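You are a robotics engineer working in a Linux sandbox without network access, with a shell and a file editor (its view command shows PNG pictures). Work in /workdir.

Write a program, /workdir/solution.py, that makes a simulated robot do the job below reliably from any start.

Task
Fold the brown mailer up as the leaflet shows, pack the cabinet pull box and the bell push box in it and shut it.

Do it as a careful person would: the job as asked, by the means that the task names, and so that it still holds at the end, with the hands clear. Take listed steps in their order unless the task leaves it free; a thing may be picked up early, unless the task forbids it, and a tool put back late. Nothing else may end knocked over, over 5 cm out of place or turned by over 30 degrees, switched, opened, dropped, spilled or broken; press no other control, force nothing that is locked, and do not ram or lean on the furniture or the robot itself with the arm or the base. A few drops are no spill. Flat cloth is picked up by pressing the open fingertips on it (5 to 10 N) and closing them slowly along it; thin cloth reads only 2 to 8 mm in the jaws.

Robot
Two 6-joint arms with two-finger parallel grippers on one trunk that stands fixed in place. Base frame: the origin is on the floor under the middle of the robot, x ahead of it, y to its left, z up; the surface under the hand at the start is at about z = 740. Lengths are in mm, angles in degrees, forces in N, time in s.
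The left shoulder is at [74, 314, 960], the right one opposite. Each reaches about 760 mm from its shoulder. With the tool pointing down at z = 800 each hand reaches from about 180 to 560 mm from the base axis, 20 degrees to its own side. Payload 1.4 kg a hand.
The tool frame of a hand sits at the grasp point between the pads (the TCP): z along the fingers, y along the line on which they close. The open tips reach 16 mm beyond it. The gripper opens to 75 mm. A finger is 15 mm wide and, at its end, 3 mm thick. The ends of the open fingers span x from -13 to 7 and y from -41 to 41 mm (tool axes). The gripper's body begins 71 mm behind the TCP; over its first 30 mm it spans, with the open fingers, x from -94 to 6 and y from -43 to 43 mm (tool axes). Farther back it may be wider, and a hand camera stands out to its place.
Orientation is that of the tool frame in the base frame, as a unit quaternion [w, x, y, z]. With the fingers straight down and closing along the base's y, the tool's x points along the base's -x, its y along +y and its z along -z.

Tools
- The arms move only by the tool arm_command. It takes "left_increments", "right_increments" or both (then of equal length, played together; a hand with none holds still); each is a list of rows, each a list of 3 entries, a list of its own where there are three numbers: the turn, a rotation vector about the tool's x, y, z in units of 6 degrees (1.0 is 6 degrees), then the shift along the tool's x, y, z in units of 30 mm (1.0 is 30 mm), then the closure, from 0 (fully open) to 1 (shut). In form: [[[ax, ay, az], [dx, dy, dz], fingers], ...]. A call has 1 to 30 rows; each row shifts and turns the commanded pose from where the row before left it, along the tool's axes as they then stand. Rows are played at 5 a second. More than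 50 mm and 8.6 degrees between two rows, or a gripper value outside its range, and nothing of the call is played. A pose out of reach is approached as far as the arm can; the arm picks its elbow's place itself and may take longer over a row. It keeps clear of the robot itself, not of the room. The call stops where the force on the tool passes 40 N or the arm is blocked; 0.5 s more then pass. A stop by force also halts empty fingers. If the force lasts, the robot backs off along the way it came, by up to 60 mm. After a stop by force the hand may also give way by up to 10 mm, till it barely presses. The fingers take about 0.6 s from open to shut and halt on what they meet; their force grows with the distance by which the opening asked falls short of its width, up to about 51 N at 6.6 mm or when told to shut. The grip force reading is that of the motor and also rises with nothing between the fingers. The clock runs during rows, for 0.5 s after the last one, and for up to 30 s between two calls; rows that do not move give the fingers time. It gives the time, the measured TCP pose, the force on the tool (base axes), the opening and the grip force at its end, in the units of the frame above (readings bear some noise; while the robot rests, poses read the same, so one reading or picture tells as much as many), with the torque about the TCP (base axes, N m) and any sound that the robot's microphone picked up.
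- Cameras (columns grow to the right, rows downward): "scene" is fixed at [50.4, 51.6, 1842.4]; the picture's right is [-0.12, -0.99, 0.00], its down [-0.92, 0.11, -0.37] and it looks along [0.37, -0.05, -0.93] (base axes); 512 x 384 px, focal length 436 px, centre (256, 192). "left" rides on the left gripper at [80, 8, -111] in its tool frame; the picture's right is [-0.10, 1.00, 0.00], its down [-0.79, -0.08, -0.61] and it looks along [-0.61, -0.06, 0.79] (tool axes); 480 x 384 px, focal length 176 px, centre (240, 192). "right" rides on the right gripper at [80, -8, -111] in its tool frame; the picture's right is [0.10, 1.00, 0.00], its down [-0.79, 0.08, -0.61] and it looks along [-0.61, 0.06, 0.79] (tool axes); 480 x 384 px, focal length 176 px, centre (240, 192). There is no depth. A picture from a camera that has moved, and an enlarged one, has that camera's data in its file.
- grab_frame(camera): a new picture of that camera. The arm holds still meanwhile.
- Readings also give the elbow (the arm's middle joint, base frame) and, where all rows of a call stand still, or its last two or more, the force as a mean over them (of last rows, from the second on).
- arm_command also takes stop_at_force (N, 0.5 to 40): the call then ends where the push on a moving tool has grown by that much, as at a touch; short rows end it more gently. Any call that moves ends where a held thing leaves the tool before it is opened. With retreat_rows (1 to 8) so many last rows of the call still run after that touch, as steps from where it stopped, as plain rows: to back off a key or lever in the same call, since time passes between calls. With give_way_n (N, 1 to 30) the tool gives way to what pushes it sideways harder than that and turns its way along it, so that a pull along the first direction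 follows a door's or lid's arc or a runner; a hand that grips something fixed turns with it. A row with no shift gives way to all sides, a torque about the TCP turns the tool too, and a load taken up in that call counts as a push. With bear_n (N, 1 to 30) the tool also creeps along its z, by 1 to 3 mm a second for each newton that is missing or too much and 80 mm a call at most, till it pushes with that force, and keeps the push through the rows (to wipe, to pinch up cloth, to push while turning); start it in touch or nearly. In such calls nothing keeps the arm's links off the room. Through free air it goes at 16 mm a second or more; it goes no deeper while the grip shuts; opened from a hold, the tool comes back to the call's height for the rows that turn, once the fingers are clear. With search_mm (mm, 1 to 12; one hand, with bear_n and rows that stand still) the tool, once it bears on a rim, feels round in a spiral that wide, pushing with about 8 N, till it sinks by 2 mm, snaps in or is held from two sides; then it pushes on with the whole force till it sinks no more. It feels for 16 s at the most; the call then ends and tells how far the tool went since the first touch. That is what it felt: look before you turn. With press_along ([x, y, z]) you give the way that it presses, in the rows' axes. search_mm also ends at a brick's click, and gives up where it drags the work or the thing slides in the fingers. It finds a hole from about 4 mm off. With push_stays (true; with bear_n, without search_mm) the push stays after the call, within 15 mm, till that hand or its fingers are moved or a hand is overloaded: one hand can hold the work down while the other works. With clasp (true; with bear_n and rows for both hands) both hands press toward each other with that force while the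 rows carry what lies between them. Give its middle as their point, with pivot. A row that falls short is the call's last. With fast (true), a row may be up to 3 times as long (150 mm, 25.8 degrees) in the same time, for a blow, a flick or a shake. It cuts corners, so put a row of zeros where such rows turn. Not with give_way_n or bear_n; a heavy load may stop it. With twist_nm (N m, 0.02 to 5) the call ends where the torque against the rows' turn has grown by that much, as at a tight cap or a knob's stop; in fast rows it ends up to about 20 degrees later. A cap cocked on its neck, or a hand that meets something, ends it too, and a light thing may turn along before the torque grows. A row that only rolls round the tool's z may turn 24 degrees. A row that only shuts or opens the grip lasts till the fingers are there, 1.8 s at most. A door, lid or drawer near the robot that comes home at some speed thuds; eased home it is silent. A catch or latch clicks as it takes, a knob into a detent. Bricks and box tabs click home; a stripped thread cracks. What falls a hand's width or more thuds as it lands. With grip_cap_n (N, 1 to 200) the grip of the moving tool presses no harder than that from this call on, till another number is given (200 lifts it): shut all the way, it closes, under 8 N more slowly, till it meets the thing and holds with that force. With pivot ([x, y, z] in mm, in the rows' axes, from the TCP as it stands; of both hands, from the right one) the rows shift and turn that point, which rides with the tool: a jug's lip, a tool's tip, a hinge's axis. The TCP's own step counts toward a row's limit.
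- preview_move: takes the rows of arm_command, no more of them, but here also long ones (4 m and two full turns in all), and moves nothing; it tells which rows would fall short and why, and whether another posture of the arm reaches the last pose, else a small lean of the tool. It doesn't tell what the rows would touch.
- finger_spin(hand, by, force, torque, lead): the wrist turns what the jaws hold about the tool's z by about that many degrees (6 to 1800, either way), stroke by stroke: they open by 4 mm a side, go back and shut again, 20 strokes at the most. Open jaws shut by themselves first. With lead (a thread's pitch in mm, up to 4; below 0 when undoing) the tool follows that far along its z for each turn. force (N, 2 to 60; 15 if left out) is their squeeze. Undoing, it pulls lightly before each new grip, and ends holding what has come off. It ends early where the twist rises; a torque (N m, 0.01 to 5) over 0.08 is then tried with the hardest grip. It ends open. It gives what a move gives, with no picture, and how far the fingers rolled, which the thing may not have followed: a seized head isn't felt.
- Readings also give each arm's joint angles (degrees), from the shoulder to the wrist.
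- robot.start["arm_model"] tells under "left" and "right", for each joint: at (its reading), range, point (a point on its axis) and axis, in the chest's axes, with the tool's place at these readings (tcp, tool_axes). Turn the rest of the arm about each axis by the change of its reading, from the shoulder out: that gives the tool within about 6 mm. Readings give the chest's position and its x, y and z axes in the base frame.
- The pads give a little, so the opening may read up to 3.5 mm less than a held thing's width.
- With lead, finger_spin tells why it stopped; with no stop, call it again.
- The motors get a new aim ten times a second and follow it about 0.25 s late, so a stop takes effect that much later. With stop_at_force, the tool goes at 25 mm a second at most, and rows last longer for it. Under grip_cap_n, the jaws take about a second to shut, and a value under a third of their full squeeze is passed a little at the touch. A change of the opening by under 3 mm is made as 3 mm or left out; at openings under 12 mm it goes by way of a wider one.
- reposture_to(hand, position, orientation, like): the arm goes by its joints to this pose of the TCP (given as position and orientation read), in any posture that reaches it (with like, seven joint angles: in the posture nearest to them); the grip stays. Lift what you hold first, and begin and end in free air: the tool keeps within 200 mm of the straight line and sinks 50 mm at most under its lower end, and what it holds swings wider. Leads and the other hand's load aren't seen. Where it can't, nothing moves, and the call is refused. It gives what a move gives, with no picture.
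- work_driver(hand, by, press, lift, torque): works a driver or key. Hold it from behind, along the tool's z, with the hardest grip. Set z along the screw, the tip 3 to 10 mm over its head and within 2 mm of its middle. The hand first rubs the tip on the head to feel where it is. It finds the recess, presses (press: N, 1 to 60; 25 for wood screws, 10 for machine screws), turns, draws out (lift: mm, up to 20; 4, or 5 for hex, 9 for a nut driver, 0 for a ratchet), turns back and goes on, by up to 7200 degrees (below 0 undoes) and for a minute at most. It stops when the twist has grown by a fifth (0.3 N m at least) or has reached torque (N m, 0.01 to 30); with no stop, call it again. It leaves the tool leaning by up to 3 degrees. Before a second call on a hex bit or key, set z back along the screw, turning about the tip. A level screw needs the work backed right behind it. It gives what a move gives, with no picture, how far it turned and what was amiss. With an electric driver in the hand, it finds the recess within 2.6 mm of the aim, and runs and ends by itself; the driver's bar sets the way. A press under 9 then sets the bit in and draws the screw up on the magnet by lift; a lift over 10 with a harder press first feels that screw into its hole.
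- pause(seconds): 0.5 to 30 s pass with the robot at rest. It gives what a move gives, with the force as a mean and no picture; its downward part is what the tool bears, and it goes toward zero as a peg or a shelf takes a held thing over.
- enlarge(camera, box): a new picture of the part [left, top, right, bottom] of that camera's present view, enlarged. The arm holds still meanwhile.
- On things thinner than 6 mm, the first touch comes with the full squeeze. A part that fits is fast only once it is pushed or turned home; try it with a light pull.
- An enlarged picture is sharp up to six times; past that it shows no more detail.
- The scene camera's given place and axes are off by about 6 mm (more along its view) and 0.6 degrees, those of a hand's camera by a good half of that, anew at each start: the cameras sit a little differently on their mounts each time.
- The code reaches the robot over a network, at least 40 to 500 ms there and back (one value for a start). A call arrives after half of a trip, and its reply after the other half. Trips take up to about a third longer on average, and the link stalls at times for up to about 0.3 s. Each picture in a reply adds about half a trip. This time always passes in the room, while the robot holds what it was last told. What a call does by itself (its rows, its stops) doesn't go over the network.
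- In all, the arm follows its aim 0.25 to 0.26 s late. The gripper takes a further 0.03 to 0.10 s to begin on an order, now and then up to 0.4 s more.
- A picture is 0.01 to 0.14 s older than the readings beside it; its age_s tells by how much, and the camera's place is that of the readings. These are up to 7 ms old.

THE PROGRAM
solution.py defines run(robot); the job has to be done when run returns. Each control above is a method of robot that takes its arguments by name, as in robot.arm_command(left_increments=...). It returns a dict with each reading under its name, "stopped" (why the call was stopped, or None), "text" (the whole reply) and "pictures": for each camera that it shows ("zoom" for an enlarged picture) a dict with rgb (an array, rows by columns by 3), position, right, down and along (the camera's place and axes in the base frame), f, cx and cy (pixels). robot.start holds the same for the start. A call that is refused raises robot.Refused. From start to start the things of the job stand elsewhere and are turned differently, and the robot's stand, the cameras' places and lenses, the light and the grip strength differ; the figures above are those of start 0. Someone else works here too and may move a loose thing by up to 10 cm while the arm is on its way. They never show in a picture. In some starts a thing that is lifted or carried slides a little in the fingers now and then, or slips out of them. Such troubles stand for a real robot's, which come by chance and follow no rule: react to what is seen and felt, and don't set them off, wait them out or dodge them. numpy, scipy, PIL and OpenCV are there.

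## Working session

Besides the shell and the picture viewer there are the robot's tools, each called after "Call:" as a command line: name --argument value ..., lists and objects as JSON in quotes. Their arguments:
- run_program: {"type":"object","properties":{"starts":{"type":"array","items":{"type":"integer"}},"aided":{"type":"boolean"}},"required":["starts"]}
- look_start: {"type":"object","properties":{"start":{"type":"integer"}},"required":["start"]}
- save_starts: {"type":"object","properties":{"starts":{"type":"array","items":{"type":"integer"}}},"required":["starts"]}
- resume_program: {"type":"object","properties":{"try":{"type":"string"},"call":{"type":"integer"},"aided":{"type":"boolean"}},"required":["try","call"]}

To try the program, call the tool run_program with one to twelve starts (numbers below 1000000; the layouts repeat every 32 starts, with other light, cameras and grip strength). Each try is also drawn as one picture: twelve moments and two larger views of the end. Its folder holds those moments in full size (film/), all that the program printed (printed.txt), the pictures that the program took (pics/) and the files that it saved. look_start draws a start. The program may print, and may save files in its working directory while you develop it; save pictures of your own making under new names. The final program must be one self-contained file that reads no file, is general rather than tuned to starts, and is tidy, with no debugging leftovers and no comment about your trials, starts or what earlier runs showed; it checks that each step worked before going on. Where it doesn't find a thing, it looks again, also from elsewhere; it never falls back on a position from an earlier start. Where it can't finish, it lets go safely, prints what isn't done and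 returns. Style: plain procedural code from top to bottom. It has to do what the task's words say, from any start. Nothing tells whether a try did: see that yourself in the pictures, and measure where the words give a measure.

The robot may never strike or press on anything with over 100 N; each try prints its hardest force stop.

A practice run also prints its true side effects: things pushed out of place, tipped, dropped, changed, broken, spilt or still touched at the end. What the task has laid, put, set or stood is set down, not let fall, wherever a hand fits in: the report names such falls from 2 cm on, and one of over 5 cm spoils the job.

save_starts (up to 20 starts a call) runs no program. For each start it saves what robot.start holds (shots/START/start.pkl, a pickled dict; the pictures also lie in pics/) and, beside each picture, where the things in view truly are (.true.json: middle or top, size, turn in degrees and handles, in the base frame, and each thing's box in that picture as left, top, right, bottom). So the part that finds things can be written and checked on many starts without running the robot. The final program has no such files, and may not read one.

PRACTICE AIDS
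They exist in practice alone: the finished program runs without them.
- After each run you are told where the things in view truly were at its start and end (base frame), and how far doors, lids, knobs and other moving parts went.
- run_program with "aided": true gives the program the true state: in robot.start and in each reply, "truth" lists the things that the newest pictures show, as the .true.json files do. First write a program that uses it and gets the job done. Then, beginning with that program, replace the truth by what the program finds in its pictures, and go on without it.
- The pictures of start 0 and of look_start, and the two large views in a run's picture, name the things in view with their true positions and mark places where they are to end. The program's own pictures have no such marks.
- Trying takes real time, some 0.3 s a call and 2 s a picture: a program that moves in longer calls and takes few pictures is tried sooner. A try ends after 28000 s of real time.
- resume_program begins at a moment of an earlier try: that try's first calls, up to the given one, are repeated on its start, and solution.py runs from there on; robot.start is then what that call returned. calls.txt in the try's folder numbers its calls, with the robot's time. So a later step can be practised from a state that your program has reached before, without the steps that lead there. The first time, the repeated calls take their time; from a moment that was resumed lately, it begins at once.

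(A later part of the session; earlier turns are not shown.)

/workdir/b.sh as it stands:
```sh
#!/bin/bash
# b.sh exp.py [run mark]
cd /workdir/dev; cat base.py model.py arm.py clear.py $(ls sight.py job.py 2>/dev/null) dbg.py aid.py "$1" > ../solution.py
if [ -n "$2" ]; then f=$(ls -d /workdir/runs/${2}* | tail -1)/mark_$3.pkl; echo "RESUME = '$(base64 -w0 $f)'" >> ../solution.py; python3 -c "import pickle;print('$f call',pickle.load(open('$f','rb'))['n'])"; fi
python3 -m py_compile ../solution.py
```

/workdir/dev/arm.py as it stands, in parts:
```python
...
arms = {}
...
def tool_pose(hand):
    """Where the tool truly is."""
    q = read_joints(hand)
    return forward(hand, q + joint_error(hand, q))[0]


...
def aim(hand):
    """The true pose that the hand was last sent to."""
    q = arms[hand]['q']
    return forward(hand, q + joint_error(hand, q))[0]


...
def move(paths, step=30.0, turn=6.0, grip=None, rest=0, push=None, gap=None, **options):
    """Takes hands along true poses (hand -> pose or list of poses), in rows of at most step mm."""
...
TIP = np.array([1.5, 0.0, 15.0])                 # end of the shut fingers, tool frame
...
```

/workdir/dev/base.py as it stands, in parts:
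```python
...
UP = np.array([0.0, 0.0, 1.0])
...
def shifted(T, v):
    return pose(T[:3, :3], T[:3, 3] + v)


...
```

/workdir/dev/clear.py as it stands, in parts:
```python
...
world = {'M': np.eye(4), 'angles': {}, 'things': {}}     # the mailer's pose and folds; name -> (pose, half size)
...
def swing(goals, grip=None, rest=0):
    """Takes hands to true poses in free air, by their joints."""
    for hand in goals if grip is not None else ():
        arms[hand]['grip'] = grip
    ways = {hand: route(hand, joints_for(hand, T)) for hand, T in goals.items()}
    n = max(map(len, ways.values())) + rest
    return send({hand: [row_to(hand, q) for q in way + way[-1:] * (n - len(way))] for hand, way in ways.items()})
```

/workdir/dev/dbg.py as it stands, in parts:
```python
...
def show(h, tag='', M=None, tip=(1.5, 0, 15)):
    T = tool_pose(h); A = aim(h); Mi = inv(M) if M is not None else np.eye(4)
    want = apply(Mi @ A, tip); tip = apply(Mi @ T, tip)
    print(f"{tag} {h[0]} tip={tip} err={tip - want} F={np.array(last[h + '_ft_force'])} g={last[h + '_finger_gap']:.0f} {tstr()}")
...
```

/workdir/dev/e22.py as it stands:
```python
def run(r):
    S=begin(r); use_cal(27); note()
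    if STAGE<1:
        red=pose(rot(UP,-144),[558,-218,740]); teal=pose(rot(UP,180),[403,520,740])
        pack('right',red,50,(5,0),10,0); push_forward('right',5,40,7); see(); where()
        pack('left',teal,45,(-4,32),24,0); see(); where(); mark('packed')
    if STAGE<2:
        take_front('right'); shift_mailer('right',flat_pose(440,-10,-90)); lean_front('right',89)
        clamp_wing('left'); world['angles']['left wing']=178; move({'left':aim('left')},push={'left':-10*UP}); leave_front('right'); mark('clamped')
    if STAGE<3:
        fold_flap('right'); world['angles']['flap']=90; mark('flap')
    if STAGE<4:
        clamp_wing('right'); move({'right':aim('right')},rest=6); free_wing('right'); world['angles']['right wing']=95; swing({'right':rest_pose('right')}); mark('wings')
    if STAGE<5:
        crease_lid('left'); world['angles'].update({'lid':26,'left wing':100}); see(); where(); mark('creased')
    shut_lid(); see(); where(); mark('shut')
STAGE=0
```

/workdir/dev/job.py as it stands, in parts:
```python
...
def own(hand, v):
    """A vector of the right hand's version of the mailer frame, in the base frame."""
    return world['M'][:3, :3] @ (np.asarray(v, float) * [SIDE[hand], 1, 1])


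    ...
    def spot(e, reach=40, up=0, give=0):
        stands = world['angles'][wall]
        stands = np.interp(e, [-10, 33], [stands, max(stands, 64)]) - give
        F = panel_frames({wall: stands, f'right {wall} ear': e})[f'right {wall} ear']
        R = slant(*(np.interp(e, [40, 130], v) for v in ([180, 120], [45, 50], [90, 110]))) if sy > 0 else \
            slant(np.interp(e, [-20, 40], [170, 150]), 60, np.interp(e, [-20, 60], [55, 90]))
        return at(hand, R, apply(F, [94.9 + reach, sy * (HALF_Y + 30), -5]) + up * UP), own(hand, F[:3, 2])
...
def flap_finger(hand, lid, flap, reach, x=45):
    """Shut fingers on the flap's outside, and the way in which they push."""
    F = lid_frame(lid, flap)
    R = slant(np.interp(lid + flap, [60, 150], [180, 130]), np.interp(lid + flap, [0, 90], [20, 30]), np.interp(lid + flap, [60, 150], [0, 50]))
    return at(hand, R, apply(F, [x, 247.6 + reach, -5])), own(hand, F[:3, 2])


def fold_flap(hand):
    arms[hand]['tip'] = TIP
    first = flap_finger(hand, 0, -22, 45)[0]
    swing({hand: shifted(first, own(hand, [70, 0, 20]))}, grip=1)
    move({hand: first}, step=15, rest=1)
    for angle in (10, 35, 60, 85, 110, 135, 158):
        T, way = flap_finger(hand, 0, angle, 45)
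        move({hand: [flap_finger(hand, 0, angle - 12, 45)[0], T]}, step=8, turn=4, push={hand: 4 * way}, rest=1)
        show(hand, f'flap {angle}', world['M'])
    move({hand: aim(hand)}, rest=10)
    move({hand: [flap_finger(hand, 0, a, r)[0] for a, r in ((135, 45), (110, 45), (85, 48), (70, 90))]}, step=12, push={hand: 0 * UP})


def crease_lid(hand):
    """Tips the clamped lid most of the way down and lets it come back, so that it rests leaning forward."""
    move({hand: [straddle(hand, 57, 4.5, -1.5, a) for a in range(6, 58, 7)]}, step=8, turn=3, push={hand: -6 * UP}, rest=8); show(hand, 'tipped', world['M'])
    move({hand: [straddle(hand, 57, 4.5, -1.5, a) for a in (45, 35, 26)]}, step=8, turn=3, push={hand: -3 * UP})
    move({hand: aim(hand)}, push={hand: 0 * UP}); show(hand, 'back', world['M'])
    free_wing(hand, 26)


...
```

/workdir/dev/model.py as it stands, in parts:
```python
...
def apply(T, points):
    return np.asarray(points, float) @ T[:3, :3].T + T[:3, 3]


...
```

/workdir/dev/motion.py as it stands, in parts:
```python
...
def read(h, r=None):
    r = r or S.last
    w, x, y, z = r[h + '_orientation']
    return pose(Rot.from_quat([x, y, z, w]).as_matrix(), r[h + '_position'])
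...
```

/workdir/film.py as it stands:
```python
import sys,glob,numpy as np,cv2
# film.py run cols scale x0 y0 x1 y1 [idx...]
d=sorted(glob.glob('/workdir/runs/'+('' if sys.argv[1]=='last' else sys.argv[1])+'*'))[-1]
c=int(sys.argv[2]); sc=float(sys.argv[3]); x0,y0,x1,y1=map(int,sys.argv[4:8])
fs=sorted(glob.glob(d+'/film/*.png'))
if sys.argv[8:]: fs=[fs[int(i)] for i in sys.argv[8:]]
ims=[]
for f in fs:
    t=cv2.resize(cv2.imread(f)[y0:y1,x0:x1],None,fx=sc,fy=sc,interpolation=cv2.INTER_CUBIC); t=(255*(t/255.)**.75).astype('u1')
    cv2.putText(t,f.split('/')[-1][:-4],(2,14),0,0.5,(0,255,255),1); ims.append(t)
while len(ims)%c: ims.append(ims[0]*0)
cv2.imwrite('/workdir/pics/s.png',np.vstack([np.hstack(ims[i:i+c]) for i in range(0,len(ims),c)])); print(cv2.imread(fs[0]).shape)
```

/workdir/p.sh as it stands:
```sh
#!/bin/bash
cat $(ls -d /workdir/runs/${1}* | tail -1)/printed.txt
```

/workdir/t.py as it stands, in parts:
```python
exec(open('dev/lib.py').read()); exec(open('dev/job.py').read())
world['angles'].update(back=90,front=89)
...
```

Call:
resume_program --try "043_start27" --call 422 --aided true

```text
start 27: the program ran to its end; ended at 1001 s after 139 calls; force stops 0; side effects: none; picture: runs/045_start27/film.png
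truly, at the start (base frame, mm): brown mailer middle [400.0, 18.0, 741.0], turned -85.0 degrees; cabinet pull box middle [483.0, 303.0, 750.0], turned 154.0 degrees; brown mailer inside top [404.0, 18.0, 743.0], turned -85.0 degrees; bell push box middle [556.0, -218.0, 750.0], turned -144.0 degrees; brown mailer left inner wall middle [384.0, 223.0, 741.0], turned to 0.0 degrees (shut 90.0, open 0.0); brown mailer right inner wall middle [417.0, -186.0, 741.0], turned to 0.0 degrees (shut 90.0, open 0.0); brown mailer left wall top middle [387.0, 186.0, 741.0], turned to 0.0 degrees (shut 90.0, open 0.0); brown mailer right wall top middle [414.0, -150.0, 741.0], turned to 0.0 degrees (shut 90.0, open 0.0); leaflet middle [755.0, -404.0, 873.0], turned -91.0 degrees; brown mailer left outer wall middle [390.0, 150.0, 741.0], turned to 0.0 degrees (shut 90.0, open 0.0); brown mailer right front ear middle [317.0, -112.0, 741.0], turned to -0.0 degrees (shut 90.0, open 0.0)
truly, at the end (base frame, mm): brown mailer middle [424.0, -48.0, 741.0], turned -103.0 degrees; cabinet pull box middle [461.0, -51.0, 753.0], turned 78.0 degrees; brown mailer inside top [428.0, -49.0, 743.0], turned -103.0 degrees; bell push box middle [394.0, -45.0, 753.0], turned -100.0 degrees; brown mailer right wall top middle [403.0, -141.0, 809.0], turned to 89.0 degrees (shut 90.0, open 0.0); brown mailer right lid wing middle [403.0, -128.0, 826.0], turned to 98.7 degrees (shut 90.0, open 0.0); brown mailer right outer wall middle [402.0, -144.0, 775.0], turned to 89.6 degrees (shut 90.0, open 0.0); brown mailer right inner wall middle [404.0, -137.0, 776.0], turned to 90.4 degrees (shut 90.0, open 0.0); brown mailer tuck flap middle [364.0, -34.0, 894.0], turned to 15.6 degrees (shut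 90.0, open 0.0); brown mailer lid middle [436.0, -51.0, 845.0], turned to 50.8 degrees (shut 90.0, open 0.0); brown mailer left front ear middle [411.0, 52.0, 774.0], turned to 89.5 degrees (shut 90.0, open 0.0); brown mailer front wall middle [364.0, -34.0, 775.0], turned to 89.5 degrees (shut 90.0, open 0.0); brown mailer left wall top middle [445.0, 45.0, 809.0], turned to 85.2 degrees (shut 90.0, open 0.0); brown mailer left lid wing middle [439.0, 32.0, 827.0], turned to 103.2 degrees (shut 90.0, open 0.0); brown mailer left outer wall middle [445.0, 48.0, 775.0], turned to 89.6 degrees (shut 90.0, open 0.0); brown mailer left inner wall middle [444.0, 41.0, 776.0], turned to 94.1 degrees (shut 90.0, open 0.0)
truly, parts that move: brown mailer left inner wall turns from 90 (shut) to 0 (open) degrees: 0 at the start, 0 to 94.1 on the way, 94.1 at the end; brown mailer right inner wall turns from 90 (shut) to 0 (open) degrees: 0 at the start, 0 to 90.4 on the way, 90.4 at the end; brown mailer left wall top turns from 90 (shut) to 0 (open) degrees: 0 at the start, 0 to 85.3 on the way, 85.2 at the end; brown mailer right wall top turns from 90 (shut) to 0 (open) degrees: 0 at the start, 0 to 89.1 on the way, 89 at the end; brown mailer left outer wall turns from 90 (shut) to 0 (open) degrees: 0 at the start, 0 to 89.6 on the way, 89.6 at the end; brown mailer right front ear turns from 90 (shut) to 0 (open) degrees: -0 at the start, -0 to -0 on the way, -0 at the end; brown mailer right lid wing turns from 90 (shut) to 0 (open) degrees: -0.7 at the start, -0.7 to 172 on the way, 98.7 at the end; brown mailer right outer wall turns from 90 (shut) to 0 (open) degrees: 89.6 at the start, 89.6 to 89.6 on the way, 89.6 at the end
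121.8] err=[ 2.3 -0.6  1.4] F=[ 3.2 -1.  -3. ] g=51 447,-23,741,-89,0 back=90 flap=20 front=90 LI=94 LO=90 LT=85 LW=104 lid=26 RI=90 RO=90 RT=89 RW=99
see 447,-23,741,-89,0 flap=20 front=90 LI=94 LO=90 LT=85 LW=104 lid=26 RI=90 RO=90 RT=89 RW=99
    cabinet pull box [-3.9 34.6 11.5] 181 0
    bell push box [  4.8 -31.6  11.5] 1 0
[creased call 537 t=956] 447,-23,741,-89,0 flap=20 front=90 LI=94 LO=90 LT=85 LW=104 lid=26 RI=90 RO=90 RT=89 RW=99
half r tip=[ 37.2  -7.9 132.4] err=[ 2.2  3.4 -1.7] F=[7.1 1.  0.3] g=0 443,-23,741,-90,0 back=91 flap=20 front=90 LI=94 LO=90 LT=85 LW=103 lid=46 RI=90 RO=90 RT=89 RW=99
tuck 50 l tip=[-35.6 -41.9 116.8] err=[-0.6  6.4  2.5] F=[0.2 0.4 2.7] g=0 454,-48,741,-102,0 back=91 flap=15 front=90 LI=94 LO=90 LT=85 LW=103 lid=43 RI=90 RO=90 RT=89 RW=99
tuck 54 l tip=[-38.2 -36.3 106.8] err=[-3.2  7.5  3.6] F=[-4.7  2.5  1.8] g=0 453,-49,741,-103,0 back=91 flap=15 front=90 LI=94 LO=90 LT=85 LW=103 lid=47 RI=90 RO=90 RT=89 RW=99
tuck 60 l tip=[-37.1 -37.6  97.1] err=[-2.1  9.4  5.1] F=[0.2 0.1 3.1] g=0 452,-50,741,-103,0 back=91 flap=15 front=90 LI=94 LO=90 LT=85 LW=103 lid=51 RI=90 RO=90 RT=89 RW=99
tuck 67 l tip=[-38.4 -40.9  84.8] err=[-3.4  9.6  6.2] F=[0.4 1.3 3.4] g=0 451,-50,741,-103,0 back=91 flap=15 front=90 LI=94 LO=90 LT=85 LW=103 lid=56 RI=90 RO=90 RT=89 RW=99
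in r tip=[ 32.1 -21.4 105.9] err=[-2.9 10.9  7.5] F=[3.8 0.6 2.9] g=0 424,-48,741,-103,0 back=91 flap=16 front=90 LFE=90 LI=94 LO=90 LT=85 LW=103 lid=56 RI=90 RO=90 RT=89 RW=99
down r tip=[ 35.1 -32.9  76.8] err=[0.1 4.5 5.8] F=[ 1.  -1.8  8.5] g=0 424,-48,741,-103,0 back=91 flap=16 front=90 LFE=90 LI=94 LO=90 LT=85 LW=103 lid=82 RI=90 RO=90 RT=89 RW=99
home r tip=[ 35.9 -33.1  75.8] err=[0.9 4.2 4.8] F=[ 1.2 -0.7 10.1] g=0 424,-48,741,-103,0 back=91 flap=16 front=90 LFE=90 LI=94 LO=90 LT=85 LW=103 lid=83 RI=90 RO=90 RT=89 RW=99
home r tip=[ 36.7 -34.4  73.4] err=[1.7 3.  2.4] F=[-1.1 -0.8 16.8] g=0 424,-48,741,-103,0 back=91 flap=16 front=90 LFE=90 LI=94 LO=90 LT=85 LW=104 lid=83 RI=90 RO=90 RT=89 RW=99
off r tip=[ 31.9 -37.3 141.2] err=[-3.1 -0.8  3.2] F=[-0.4 -0.9 -3.6] g=0 424,-48,741,-103,0 back=91 flap=16 front=90 LFE=90 LI=94 LO=90 LT=85 LW=103 lid=51 RI=90 RO=90 RT=89 RW=99
see 424,-48,741,-103,0 back=91 flap=16 front=90 LFE=90 LI=94 LO=90 LT=85 LW=103 lid=51 RI=90 RO=90 RT=89 RW=99
    bell push box [  3.7 -29.7  11.5] 3 0
[shut call 561 t=1001] 424,-48,741,-103,0 back=91 flap=16 front=90 LFE=90 LI=94 LO=90 LT=85 LW=103 lid=51 RI=90 RO=90 RT=89 RW=99
```

```bash
cd /workdir && ./p.sh | cut -c1-200 | head -70
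```

```text
  pack 0 20 48.7
over r tip=[ 5.3  0.1 44.4] err=[ 0.2  0.1 -0.3] F=[-5.8 -3.1  0.7] g=49 446,-6,741,-95,0 back=90 front=89 LI=94 LO=90 LT=85 LW=-4 RI=90 RO=90 RT=89
down r tip=[ 9.2 -3.9 15.3] err=[ 4.2 -3.9  0.6] F=[ 0.2 -0.1  5.7] g=49 445,-6,741,-95,0 back=90 front=89 LI=94 LO=90 LT=85 LW=-4 RI=90 RO=90 RT=89
open r tip=[ 7.6 -1.9 12.8] err=[ 2.6 -1.9 -2. ] F=[0.6 0.7 2.8] g=57 441,-6,741,-96,0 back=90 front=89 LI=94 LO=90 LT=85 LW=-4 RI=90 RO=90 RT=89
pushed r tip=[ 4.8  7.5 12.3] err=[-0.2  0.5  0.3] F=[-1.1 -2.7  1. ] g=0 437,-7,741,-96,0 back=90 front=89 LI=94 LO=90 LT=85 LW=-4 RI=90 RO=90 RT=89
see 437,-7,741,-96,0 front=89 LI=94 LO=90 LT=85 LW=-4 RI=90 RO=90 RT=89
    cabinet pull box [-520.1  -89.2    8.5] -84 0
    bell push box [  9.6 -20.6  11.5] -2 0
  pack 0 0 44.2
over l tip=[ 3.5 32.3 47.1] err=[-0.5  0.3 -1.8] F=[ 3.3 -4.5 -2. ] g=44 437,-7,741,-96,0 back=90 front=89 LI=94 LO=90 LT=85 LW=-4 RI=90 RO=90 RT=89
down l tip=[ 4.9 30.7 28.5] err=[ 0.9 -1.3  9.6] F=[-0.9 -0.3  6.2] g=44 437,-7,741,-96,0 back=90 front=89 LI=94 LO=90 LT=85 LW=-4 RI=90 RO=90 RT=89
open l tip=[ 6.4 34.7 29.7] err=[ 2.4  2.7 10.9] F=[-0.4 -0.3  7.4] g=52 438,-8,741,-96,0 back=90 front=89 LI=94 LO=90 LT=85 LW=-4 RI=90 RO=90 RT=89
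see 438,-8,741,-96,0 front=89 LI=94 LO=90 LT=85 LW=-4 RI=90 RO=90 RT=89
    cabinet pull box [-3.6 34.7 11.5] 181 0
    bell push box [  5.9 -30.7  11.5] 2 0
[packed call 469 t=833] 438,-8,741,-96,0 front=89 LI=94 LO=90 LT=85 LW=-4 RI=90 RO=90 RT=89
pinch r tip=[ 54.3 -61.8  42.2] err=[-0.7  0.1  0.2] F=[0.6 0.5 0.6] g=2 439,-8,742,-96,0 back=90 front=90 LI=94 LO=90 LT=85 LW=-4 RI=90 RO=90 RT=89
lean r tip=[ 55.9 -64.2  40.4] err=[ 0.9 -2.  -1.6] F=[ 2.8  2.9 12.6] g=2 440,-11,742,-91,0 back=90 front=89 LI=94 LO=90 LT=85 LW=-4 RI=90 RO=90 RT=89
wing 15 l tip=[-134.7   58.2  132.1] err=[ 0.5 -5.8 -2.4] F=[ 5.6  2.6 -1. ] g=16 440,-11,742,-91,1 back=90 front=90 LI=94 LO=90 LT=85 LW=12 lid=2 RI=90 RO=90 RT=89
wing 40 l tip=[-122.7   47.2  134.5] err=[ 2.3 -7.7 -0. ] F=[ 7.6  4.5 -1.1] g=34 440,-11,743,-91,2 back=91 front=90 LI=94 LO=90 LT=85 LW=32 lid=4 RI=90 RO=90 RT=89
wing 65 l tip=[-106.3   47.8  137.3] err=[ 2.6 -1.4  2.6] F=[ 6.5  4.6 -1.6] g=46 440,-11,744,-91,2 back=91 front=91 LI=94 LO=90 LT=85 LW=49 lid=7 RI=90 RO=90 RT=89
wing 90 l tip=[-83.9  42.9 138.2] err=[ 6.2 -2.6  3.5] F=[ 6.3  3.1 -1. ] g=52 440,-11,742,-91,0 back=91 front=89 LI=94 LO=90 LT=85 LW=97 RI=90 RO=90 RT=89
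wing 115 l tip=[-68.5  42.2 138.2] err=[ 4.  -3.   3.5] F=[ 4.9  2.4 -0.9] g=41 440,-11,742,-91,0 back=90 front=89 LI=94 LO=90 LT=85 LW=118 RI=90 RO=90 RT=89
wing 138 l tip=[-59.9  49.5 139. ] err=[ 0.9 -1.   4.3] F=[-7.6  2.8  1.1] g=29 440,-12,742,-91,0 back=90 front=89 LI=94 LO=90 LT=85 LW=137 lid=-1 RI=90 RO=90 RT=89
clamp l tip=[-57.8  61.3 139.9] err=[-0.8 -0.3  5.4] F=[-5.   2.6  0.8] g=6 440,-12,741,-91,0 back=90 front=89 LI=94 LO=90 LT=85 LW=172 RI=90 RO=90 RT=89
[clamped call 498 t=878] 440,-12,742,-90,0 back=90 front=89 LI=94 LO=90 LT=85 LW=172 RI=90 RO=90 RT=89
flap 10 r tip=[ 44.3  57.1 222. ] err=[-0.7 -4.3 -9.4] F=[12.4 -1.3  0.1] g=0 439,-12,741,-91,0 back=90 flap=12 front=89 LI=94 LO=90 LT=85 LW=172 RI=90 RO=90 RT=89
flap 35 r tip=[ 45.9  46.5 218.3] err=[ 0.9  4.  -7.8] F=[10.8  0.4  0.8] g=0 438,-12,741,-92,0 back=90 flap=21 front=89 LI=94 LO=90 LT=85 LW=172 RI=90 RO=90 RT=89
flap 60 r tip=[ 46.7  41.8 214.7] err=[ 1.7 14.2  1.3] F=[10.8 -0.6  3.1] g=0 438,-12,742,-92,0 back=90 flap=27 front=89 LI=94 LO=90 LT=85 LW=172 RI=90 RO=90 RT=89
flap 85 r tip=[ 52.2  43.4 207.9] err=[ 7.2 23.9 12.3] F=[ 9.2 -1.3  5.3] g=0 438,-12,742,-92,0 back=90 flap=37 front=89 LI=94 LO=90 LT=85 LW=172 RI=90 RO=90 RT=89
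flap 110 r tip=[ 57.9  52.2 203.8] err=[12.9 32.6 27.9] F=[ 5.9 -4.3  7.2] g=0 438,-12,742,-92,0 back=90 flap=38 front=89 LI=94 LO=90 LT=85 LW=172 RI=90 RO=90 RT=89
flap 135 r tip=[ 62.7  66.8 193.7] err=[17.7 38.7 35.5] F=[ 1.9 -6.3  8.3] g=0 438,-12,742,-92,0 back=90 flap=39 front=89 LI=94 LO=90 LT=85 LW=172 RI=90 RO=90 RT=89
flap 158 r tip=[ 69.1  86.6 193.8] err=[24.1 44.8 47.2] F=[-2.7 -9.1  8.1] g=0 442,-14,742,-90,0 back=90 flap=31 front=89 LI=94 LO=90 LT=85 LW=172 RI=90 RO=90 RT=89
[flap call 509 t=903] 437,-12,742,-92,0 back=91 flap=20 front=89 LI=94 LO=90 LT=85 LW=172 RI=90 RO=90 RT=89
wing 15 r tip=[134.8  59.8 130.1] err=[-0.4 -4.2 -4.4] F=[ 8.6 -4.6 -2.2] g=16 437,-13,742,-91,0 back=91 flap=20 front=89 LI=94 LO=90 LT=85 LW=172 RI=90 RO=90 RT=89 RW=11
wing 40 r tip=[121.7  47.5 132.9] err=[-3.3 -7.5 -1.7] F=[ 6.7 -4.5 -1.7] g=35 437,-13,742,-91,0 back=91 flap=20 front=89 LI=94 LO=90 LT=85 LW=172 RI=90 RO=90 RT=89 RW=41
wing 65 r tip=[103.2  45.2 137. ] err=[-5.6 -3.9  2.4] F=[ 7.  -4.4 -1.9] g=45 437,-13,742,-91,0 back=91 flap=20 front=89 LI=94 LO=90 LT=85 LW=172 RI=90 RO=90 RT=89 RW=68
wing 90 r tip=[ 83.2  43.7 137.4] err=[-6.9 -1.8  2.7] F=[ 6.4 -4.3 -1.2] g=52 437,-13,742,-91,0 back=91 flap=20 front=89 LI=94 LO=90 LT=85 LW=172 RI=90 RO=90 RT=89 RW=96
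wing 115 r tip=[ 64.6  39.6 138.5] err=[-7.9 -5.6  3.8] F=[ 6.7 -2.8 -1.1] g=41 438,-13,742,-91,0 back=91 flap=20 front=89 LI=94 LO=90 LT=85 LW=172 RI=90 RO=90 RT=89 RW=122
wing 138 r tip=[ 59.6  45.7 138. ] err=[-1.2 -4.8  3.3] F=[-6.1 -2.8  0.2] g=31 437,-13,742,-91,0 back=91 flap=20 front=89 LI=94 LO=90 LT=85 LW=172 lid=-1 RI=90 RO=90 RT=89 RW=137
clamp r tip=[ 58.5  58.4 137.8] err=[ 1.5 -3.2  3.2] F=[-7.3 -4.1  0.9] g=6 438,-14,742,-90,0 back=91 flap=20 front=90 LI=94 LO=90 LT=85 LW=172 lid=-2 RI=90 RO=90 RT=89 RW=172
wing 140 r tip=[ 60.   49.1 134.8] err=[ 0.1 -2.   0.1] F=[ 5.8 -1.4 -0.6] g=29 438,-14,742,-90,0 back=91 flap=20 front=90 LI=94 LO=90 LT=85 LW=172 lid=-2 RI=90 RO=90 RT=89 RW=141
wing 115 r tip=[ 70.5  45.1 136.5] err=[-2.  -0.1  1.7] F=[ 7.3  0.3 -1.6] g=41 438,-14,742,-90,0 back=91 flap=20 front=90 LI=94 LO=90 LT=85 LW=172 lid=-1 RI=90 RO=90 RT=89 RW=121
wing 90 r tip=[ 87.2  45.1 138.3] err=[-2.9 -0.4  3.5] F=[-5.8  1.7 -0.6] g=50 438,-14,742,-90,0 back=91 flap=20 front=90 LI=94 LO=90 LT=85 LW=172 lid=-1 RI=90 RO=90 RT=89 RW=99
[wings call 527 t=934] 438,-14,742,-90,0 back=90 flap=20 front=90 LI=94 LO=90 LT=85 LW=172 lid=-1 RI=90 RO=90 RT=89 RW=99
tipped l tip=[-54.6  -2.7 106.6] err=[ 2.4 -9.1  1.5] F=[-0.3  3.4  9.7] g=6 441,-16,741,-90,0 back=91 flap=20 front=90 LI=94 LO=90 LT=85 LW=172 lid=54 RI=90 RO=90 RT=89 RW=99
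back l tip=[-52.8  31.  132.6] err=[ 4.2 -1.   5.2] F=[-1.  -1.8 -3.7] g=6 446,-22,741,-88,0 back=91 flap=20 front=90 LI=94 LO=90 LT=85 LW=172 lid=26 RI=90 RO=90 RT=89 RW=99
wing 140 l tip=[-57.4  22.9 125.8] err=[2.5 0.4 2.9] F=[ 4.9 -2.2  0.8] g=30 447,-22,741,-89,0 back=90 flap=20 front=90 LI=94 LO=90 LT=85 LW=131 lid=26 RI=90 RO=90 RT=89 RW=99
wing 115 l tip=[-70.8  18.2 122.6] err=[1.6 1.  2.3] F=[ 2.6 -1.8 -2.1] g=41 447,-23,741,-89,0 back=90 flap=20 front=90 LI=94 LO=90 LT=85 LW=105 lid=26 RI=90 RO=90 RT=89 RW=99
wing 90 l tip=[-87.8  16.9 121.8] err=[ 2.3 -0.6  1.4] F=[ 3.2 -1.  -3. ] g=51 447,-23,741,-89,0 back=90 flap=20 front=90 LI=94 LO=90 LT=85 LW=104 lid=26 RI=90 RO=90 RT=89 RW=99
see 447,-23,741,-89,0 flap=20 front=90 LI=94 LO=90 LT=85 LW=104 lid=26 RI=90 RO=90 RT=89 RW=99
    cabinet pull box [-3.9 34.6 11.5] 181 0
    bell push box [  4.8 -31.6  11.5] 1 0
[creased call 537 t=956] 447,-23,741,-89,0 flap=20 front=90 LI=94 LO=90 LT=85 LW=104 lid=26 RI=90 RO=90 RT=89 RW=99
half r tip=[ 37.2  -7.9 132.4] err=[ 2.2  3.4 -1.7] F=[7.1 1.  0.3] g=0 443,-23,741,-90,0 back=91 flap=20 front=90 LI=94 LO=90 LT=85 LW=103 lid=46 RI=90 RO=90 RT=89 RW=99
tuck 50 l tip=[-35.6 -41.9 116.8] err=[-0.6  6.4  2.5] F=[0.2 0.4 2.7] g=0 454,-48,741,-102,0 back=91 flap=15 front=90 LI=94 LO=90 LT=85 LW=103 lid=43 RI=90 RO=90 RT=89 RW=99
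tuck 54 l tip=[-38.2 -36.3 106.8] err=[-3.2  7.5  3.6] F=[-4.7  2.5  1.8] g=0 453,-49,741,-103,0 back=91 flap=15 front=90 LI=94 LO=90 LT=85 LW=103 lid=47 RI=90 RO=90 RT=89 RW=99
tuck 60 l tip=[-37.1 -37.6  97.1] err=[-2.1  9.4  5.1] F=[0.2 0.1 3.1] g=0 452,-50,741,-103,0 back=91 flap=15 front=90 LI=94 LO=90 LT=85 LW=103 lid=51 RI=90 RO=90 RT=89 RW=99
tuck 67 l tip=[-38.4 -40.9  84.8] err=[-3.4  9.6  6.2] F=[0.4 1.3 3.4] g=0 451,-50,741,-103,0 back=91 flap=15 front=90 LI=94 LO=90 LT=85 LW=103 lid=56 RI=90 RO=90 RT=89 RW=99
in r tip=[ 32.1 -21.4 105.9] err=[-2.9 10.9  7.5] F=[3.8 0.6 2.9] g=0 424,-48,741,-103,0 back=91 flap=16 front=90 LFE=90 LI=94 LO=90 LT=85 LW=103 lid=56 RI=90 RO=90 RT=89 RW=99
down r tip=[ 35.1 -32.9  76.8] err=[0.1 4.5 5.8] F=[ 1.  -1.8  8.5] g=0 424,-48,741,-103,0 back=91 flap=16 front=90 LFE=90 LI=94 LO=90 LT=85 LW=103 lid=82 RI=90 RO=90 RT=89 RW=99
home r tip=[ 35.9 -33.1  75.8] err=[0.9 4.2 4.8] F=[ 1.2 -0.7 10.1] g=0 424,-48,741,-103,0 back=91 flap=16 front=90 LFE=90 LI=94 LO=90 LT=85 LW=103 lid=83 RI=90 RO=90 RT=89 RW=99
home r tip=[ 36.7 -34.4  73.4] err=[1.7 3.  2.4] F=[-1.1 -0.8 16.8] g=0 424,-48,741,-103,0 back=91 flap=16 front=90 LFE=90 LI=94 LO=90 LT=85 LW=104 lid=83 RI=90 RO=90 RT=89 RW=99
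off r tip=[ 31.9 -37.3 141.2] err=[-3.1 -0.8  3.2] F=[-0.4 -0.9 -3.6] g=0 424,-48,741,-103,0 back=91 flap=16 front=90 LFE=90 LI=94 LO=90 LT=85 LW=103 lid=51 RI=90 RO=90 RT=89 RW=99
see 424,-48,741,-103,0 back=91 flap=16 front=90 LFE=90 LI=94 LO=90 LT=85 LW=103 lid=51 RI=90 RO=90 RT=89 RW=99
    bell push box [  3.7 -29.7  11.5] 3 0
[shut call 561 t=1001] 424,-48,741,-103,0 back=91 flap=16 front=90 LFE=90 LI=94 LO=90 LT=85 LW=103 lid=51 RI=90 RO=90 RT=89 RW=99
```

View /workdir/runs/045_start27/film.png

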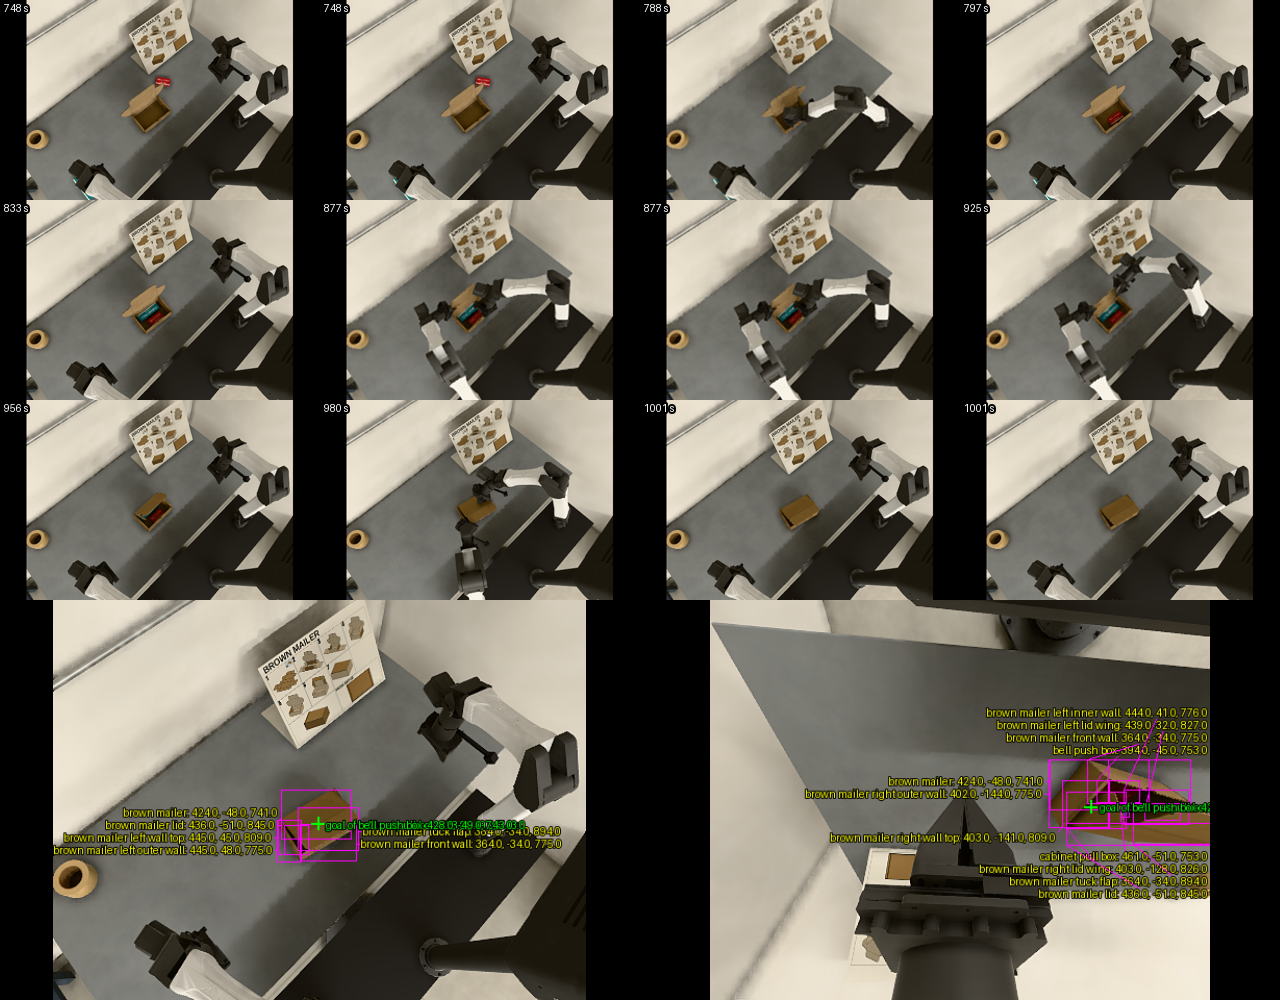

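```bash
cd /workdir
python3 - <<'EOF'
s=open('dev/job.py').read()
a=s.index("def fold_flap(hand):"); b=s.index("def crease_lid")
s=s[:a]+'''def sweep(hand, spot, angles, force, most=16):
    """Pushes a panel round its crease; spot(angle) gives the pose and the way to push. The push grows while the hand lags."""
    for before, angle in zip(angles, angles[1:]):
        path = [spot((before + angle) / 2)[0]]
        T, way = spot(angle)
        for _ in range(4):
            move({hand: path + [T]}, step=8, turn=4, push={hand: force * way}, rest=1)
            lag = (apply(T, arms[hand]['tip']) - apply(tool_pose(hand), arms[hand]['tip'])) @ way
            show(hand, f'sweep {angle} {force:.1f}', world['M'])
            force, path = np.clip(force + 0.22 * lag, 0, most), []
            if lag < 7:
                break
        else:
            return False
    return True


def fold_flap(hand):
    arms[hand]['tip'] = TIP
    first = flap_finger(hand, 0, -22, 48)[0]
    swing({hand: shifted(first, own(hand, [70, 0, 20]))}, grip=1)
    move({hand: first}, step=15, rest=1)
    sweep(hand, lambda a: flap_finger(hand, 0, a, 48), [-22, 10, 30, 50, 70, 90, 110, 130, 145, 158], 6)
    move({hand: aim(hand)}, rest=10); show(hand, 'held', world['M'])
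    move({hand: [flap_finger(hand, 0, a, r)[0] for a, r in ((135, 48), (110, 48), (85, 50), (70, 90))]}, step=12, push={hand: 0 * UP})


'''+s[b:]
open('dev/job.py','w').write(s)
EOF
sed -i 's/^STAGE=0/STAGE=2/' dev/e22.py; ./b.sh e22.py 045 clamped && python3 dry.py 27 | grep -E '!!|dry|reach|Error'
```

```text
/workdir/runs/045_start27/mark_clamped.pkl call 498
  !! call 21 panels {'r:right wing': 1}
  !! call 22 panels {'r:right wing': 1}
  !! call 23 panels {'r:right wing': 2}
  !! call 24 panels {'r:right wing': 2}
  !! call 47 panels {'r:lid': 2, 'r:flap': 2}
  !! route left -2 24 106
  !! call 49 panels {'r:lid': -10, 'r:flap': -12, 'r:right wing': -9}
  !! call 50 panels {'r:lid': -11, 'r:flap': -12, 'r:right wing': -10}
  !! call 51 panels {'r:lid': -10, 'r:flap': -11, 'r:right wing': -10}
  !! call 52 panels {'r:lid': -12, 'r:flap': -12, 'r:right wing': -12}
  !! call 53 panels {'r:lid': -1, 'r:flap': -4}
dry ok, t= 999.5
```

Call:
resume_program --try "045_start27" --call 498 --aided true

```text
start 27: the program ran to its end; ended at 1011 s after 73 calls; force stops 0; side effects: none; picture: runs/046_start27/film.png
truly, at the start (base frame, mm): brown mailer middle [400.0, 18.0, 741.0], turned -85.0 degrees; cabinet pull box middle [483.0, 303.0, 750.0], turned 154.0 degrees; brown mailer inside top [404.0, 18.0, 743.0], turned -85.0 degrees; bell push box middle [556.0, -218.0, 750.0], turned -144.0 degrees; brown mailer left inner wall middle [384.0, 223.0, 741.0], turned to 0.0 degrees (shut 90.0, open 0.0); brown mailer right inner wall middle [417.0, -186.0, 741.0], turned to 0.0 degrees (shut 90.0, open 0.0); brown mailer left wall top middle [387.0, 186.0, 741.0], turned to 0.0 degrees (shut 90.0, open 0.0); brown mailer right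 wall top middle [414.0, -150.0, 741.0], turned to 0.0 degrees (shut 90.0, open 0.0); leaflet middle [755.0, -404.0, 873.0], turned -91.0 degrees; brown mailer left outer wall middle [390.0, 150.0, 741.0], turned to 0.0 degrees (shut 90.0, open 0.0); brown mailer right front ear middle [317.0, -112.0, 741.0], turned to -0.0 degrees (shut 90.0, open 0.0)
truly, at the end (base frame, mm): brown mailer middle [434.0, -56.0, 741.0], turned -99.0 degrees; cabinet pull box middle [470.0, -57.0, 753.0], turned 82.0 degrees; brown mailer inside top [438.0, -57.0, 743.0], turned -99.0 degrees; bell push box middle [402.0, -55.0, 753.0], turned -96.0 degrees; brown mailer right wall top middle [419.0, -150.0, 809.0], turned to 89.0 degrees (shut 90.0, open 0.0); brown mailer right lid wing middle [418.0, -138.0, 826.0], turned to 98.9 degrees (shut 90.0, open 0.0); brown mailer right outer wall middle [419.0, -153.0, 775.0], turned to 89.6 degrees (shut 90.0, open 0.0); brown mailer right inner wall middle [420.0, -146.0, 776.0], turned to 90.4 degrees (shut 90.0, open 0.0); brown mailer tuck flap middle [372.0, -47.0, 892.0], turned to 18.0 degrees (shut 90.0, open 0.0); brown mailer lid middle [447.0, -58.0, 845.0], turned to 50.9 degrees (shut 90.0, open 0.0); brown mailer front wall middle [373.0, -47.0, 775.0], turned to 89.5 degrees (shut 90.0, open 0.0); brown mailer left front ear middle [414.0, 43.0, 774.0], turned to 89.5 degrees (shut 90.0, open 0.0); brown mailer left wall top middle [448.0, 38.0, 809.0], turned to 85.2 degrees (shut 90.0, open 0.0); brown mailer left lid wing middle [444.0, 25.0, 827.0], turned to 103.2 degrees (shut 90.0, open 0.0); brown mailer left outer wall middle [449.0, 41.0, 775.0], turned to 89.6 degrees (shut 90.0, open 0.0); brown mailer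 left inner wall middle [448.0, 34.0, 776.0], turned to 94.1 degrees (shut 90.0, open 0.0)
truly, parts that move: brown mailer left inner wall turns from 90 (shut) to 0 (open) degrees: 0 at the start, 0 to 94.1 on the way, 94.1 at the end; brown mailer right inner wall turns from 90 (shut) to 0 (open) degrees: 0 at the start, 0 to 90.4 on the way, 90.4 at the end; brown mailer left wall top turns from 90 (shut) to 0 (open) degrees: 0 at the start, 0 to 85.3 on the way, 85.2 at the end; brown mailer right wall top turns from 90 (shut) to 0 (open) degrees: 0 at the start, 0 to 89.1 on the way, 89 at the end; brown mailer left outer wall turns from 90 (shut) to 0 (open) degrees: 0 at the start, 0 to 89.6 on the way, 89.6 at the end; brown mailer right front ear turns from 90 (shut) to 0 (open) degrees: -0 at the start, -0 to -0 on the way, -0 at the end; brown mailer right lid wing turns from 90 (shut) to 0 (open) degrees: -0.7 at the start, -0.7 to 172 on the way, 98.9 at the end; brown mailer right outer wall turns from 90 (shut) to 0 (open) degrees: 89.6 at the start, 89.6 to 89.6 on the way, 89.6 at the end
 116.7] err=[-0.   0.8 -3.3] F=[ 3.3 -2.3 -2.9] g=51 447,-22,741,-88,0 back=90 flap=22 front=90 LI=94 LO=90 LT=85 LW=104 lid=29 RI=90 RO=90 RT=89 RW=99
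see 447,-22,741,-88,0 flap=22 front=90 LI=94 LO=90 LT=85 LW=104 lid=29 RI=90 RO=90 RT=89 RW=99
    cabinet pull box [-3.8 33.1 11.5] 180 0
    bell push box [  5.5 -34.2  11.5] 0 0
[creased call 547 t=966] 447,-22,741,-88,0 flap=22 front=90 LI=94 LO=90 LT=85 LW=104 lid=29 RI=90 RO=90 RT=89 RW=99
half r tip=[ 39.2 -11.  130. ] err=[ 4.2  1.8 -3.3] F=[ 7.6 -0.2  1.6] g=0 444,-22,741,-90,0 back=91 flap=22 front=90 LI=94 LO=90 LT=85 LW=103 lid=48 RI=90 RO=90 RT=89 RW=99
tuck 50 l tip=[-34.1 -40.6 118.3] err=[0.9 8.8 5.1] F=[0.6 1.4 2.9] g=0 458,-55,741,-102,0 back=91 flap=17 front=90 LI=94 LO=90 LT=85 LW=103 lid=46 RI=90 RO=90 RT=89 RW=99
tuck 54 l tip=[-36.6 -37.  106.9] err=[-1.6  7.8  4.8] F=[-5.5  2.6  2.3] g=0 457,-57,741,-103,0 back=91 flap=18 front=90 LI=94 LO=90 LT=85 LW=103 lid=50 RI=90 RO=90 RT=89 RW=99
tuck 60 l tip=[-35.  -37.3  96.5] err=[ 0.  10.6  5.7] F=[0.4 0.6 2.5] g=0 456,-59,741,-103,0 back=91 flap=17 front=90 LI=94 LO=90 LT=85 LW=103 lid=54 RI=90 RO=90 RT=89 RW=99
tuck 67 l tip=[-35.6 -39.4  84.5] err=[-0.6 11.9  7.1] F=[0.8 1.9 2.8] g=0 455,-59,741,-103,0 back=91 flap=17 front=90 LI=94 LO=90 LT=85 LW=103 lid=60 RI=90 RO=90 RT=89 RW=99
in r tip=[ 36.  -26.9 102. ] err=[1.  6.4 4.7] F=[ 3.3 -0.6  3.6] g=0 434,-57,741,-99,0 back=91 flap=18 front=90 LFE=90 LI=94 LO=90 LT=85 LW=103 lid=65 RI=90 RO=90 RT=89 RW=99
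down r tip=[ 38.  -37.9  79. ] err=[3.  0.2 9. ] F=[-0.3 -4.4 12. ] g=0 434,-57,741,-99,0 back=91 flap=18 front=90 LFE=90 LI=94 LO=90 LT=85 LW=103 lid=82 RI=90 RO=90 RT=89 RW=99
home r tip=[ 38.8 -38.4  77.2] err=[ 3.8 -0.3  7.2] F=[ 1.2 -3.5 15.7] g=0 434,-57,741,-99,0 back=91 flap=18 front=90 LFE=90 LI=94 LO=90 LT=85 LW=104 lid=82 RI=90 RO=90 RT=89 RW=99
home r tip=[ 39.6 -39.4  74.9] err=[ 4.6 -1.3  4.9] F=[-0.7 -2.7 20.6] g=0 434,-57,741,-99,0 back=91 flap=18 front=90 LFE=90 LI=94 LO=90 LT=85 LW=105 lid=83 RI=90 RO=90 RT=89 RW=99
off r tip=[ 33.9 -39.1 138.7] err=[-1.1 -1.2  1.7] F=[-1.1 -0.6 -3.5] g=0 434,-56,741,-99,0 back=91 flap=18 front=90 LFE=90 LI=94 LO=90 LT=85 LW=103 lid=51 RI=90 RO=90 RT=89 RW=99
see 434,-56,741,-99,0 back=91 flap=18 front=90 LFE=90 LI=94 LO=90 LT=85 LW=103 lid=51 RI=90 RO=90 RT=89 RW=99
    bell push box [  3.8 -31.6  11.5] 3 0
[shut call 571 t=1011] 434,-56,741,-99,0 back=91 flap=18 front=90 LFE=90 LI=94 LO=90 LT=85 LW=103 lid=51 RI=90 RO=90 RT=89 RW=99
```

```bash
cd /workdir && ./p.sh | cut -c1-200 | sed 's/ LI=94 LO=90 LT=85//; s/RI=90 RO=90 RT=89//' | head -14; ls runs/046_start27/film; python3 film.py last 3 3 180 130 340 270 0 1 2 3 4 5
```

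```text
sweep 10 6.0 r tip=[ 43.1  50.4 223.8] err=[ -1.9  -8.1 -10.4] F=[11.7 -2.6  0. ] g=0 437,-11,741,-92,0 back=90 flap=15 front=89 LW=172 
sweep 30 3.9 r tip=[ 46.2  44.6 223.2] err=[ 1.2  2.3 -7. ] F=[10.8 -0.5  1.2] g=0 437,-11,741,-92,0 back=90 flap=20 front=89 LW=172 
sweep 50 3.5 r tip=[ 46.5  40.  220.4] err=[ 1.5 11.7 -0.4] F=[10.4 -1.   2.3] g=0 437,-11,741,-92,0 back=90 flap=26 front=89 LW=172 
sweep 50 5.1 r tip=[ 46.5  38.3 219.1] err=[ 1.5  9.9 -1.8] F=[ 8.6 -0.8  4.9] g=0 437,-11,742,-92,0 back=90 flap=26 front=89 LW=172 
sweep 70 6.2 r tip=[ 46.9  33.6 214.7] err=[ 1.9 15.2  7.4] F=[ 9.3 -1.1  6.1] g=0 437,-11,742,-92,0 back=90 flap=36 front=89 LW=172 
sweep 70 8.9 r tip=[ 47.   33.4 210.4] err=[ 2.  14.9  3.1] F=[ 6.7 -1.1 10.9] g=0 437,-11,742,-92,0 back=90 flap=39 front=89 LW=172 
sweep 70 10.7 r tip=[ 47.3  33.  209.6] err=[ 2.3 14.5  2.3] F=[ 5.8 -1.5 10.5] g=0 437,-11,742,-92,0 back=90 flap=40 front=89 LW=172 
sweep 70 12.3 r tip=[ 47.3  31.8 208.3] err=[ 2.3 13.3  1.1] F=[ 4.2 -1.2 11.1] g=0 437,-11,742,-92,0 back=90 flap=42 front=89 LW=172 
sweep 90 13.5 r tip=[ 53.5  40.5 198.5] err=[ 8.5 26.7  7.3] F=[ 8.   0.2 11.7] g=0 438,-11,742,-92,0 back=91 flap=45 front=89 LW=172 
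  >> stopped in row 2 (right hand): the arm was blocked; the commanded pose is now the measured one
sweep 90 15.1 r tip=[ 53.5  48.1 205.9] err=[0.3 2.5 2.5] F=[-0.2 -0.3  0.4] g=0 438,-11,741,-92,0 back=91 flap=38 front=89 LW=172 
  >> stopped in row 7 (right hand): the arm was blocked; the commanded pose is now the measured one
sweep 90 16.0 r tip=[ 54.5  50.7 202.4] err=[0.1 3.  2.4] F=[ 0.8 -0.2  0.5] g=0 438,-11,741,-93,0 back=91 flap=37 front=89 LW=172 lid=2 
  >> stopped in row 7 (right hand): the arm was blocked; the commanded pose is now the measured one
00_748s.png
01_788s.png
02_788s.png
03_833s.png
04_877s.png
05_924s.png
06_924s.png
07_966s.png
08_991s.png
09_1011s.png
10_1011s.png
11_1011s.png
(400, 640, 3)
```

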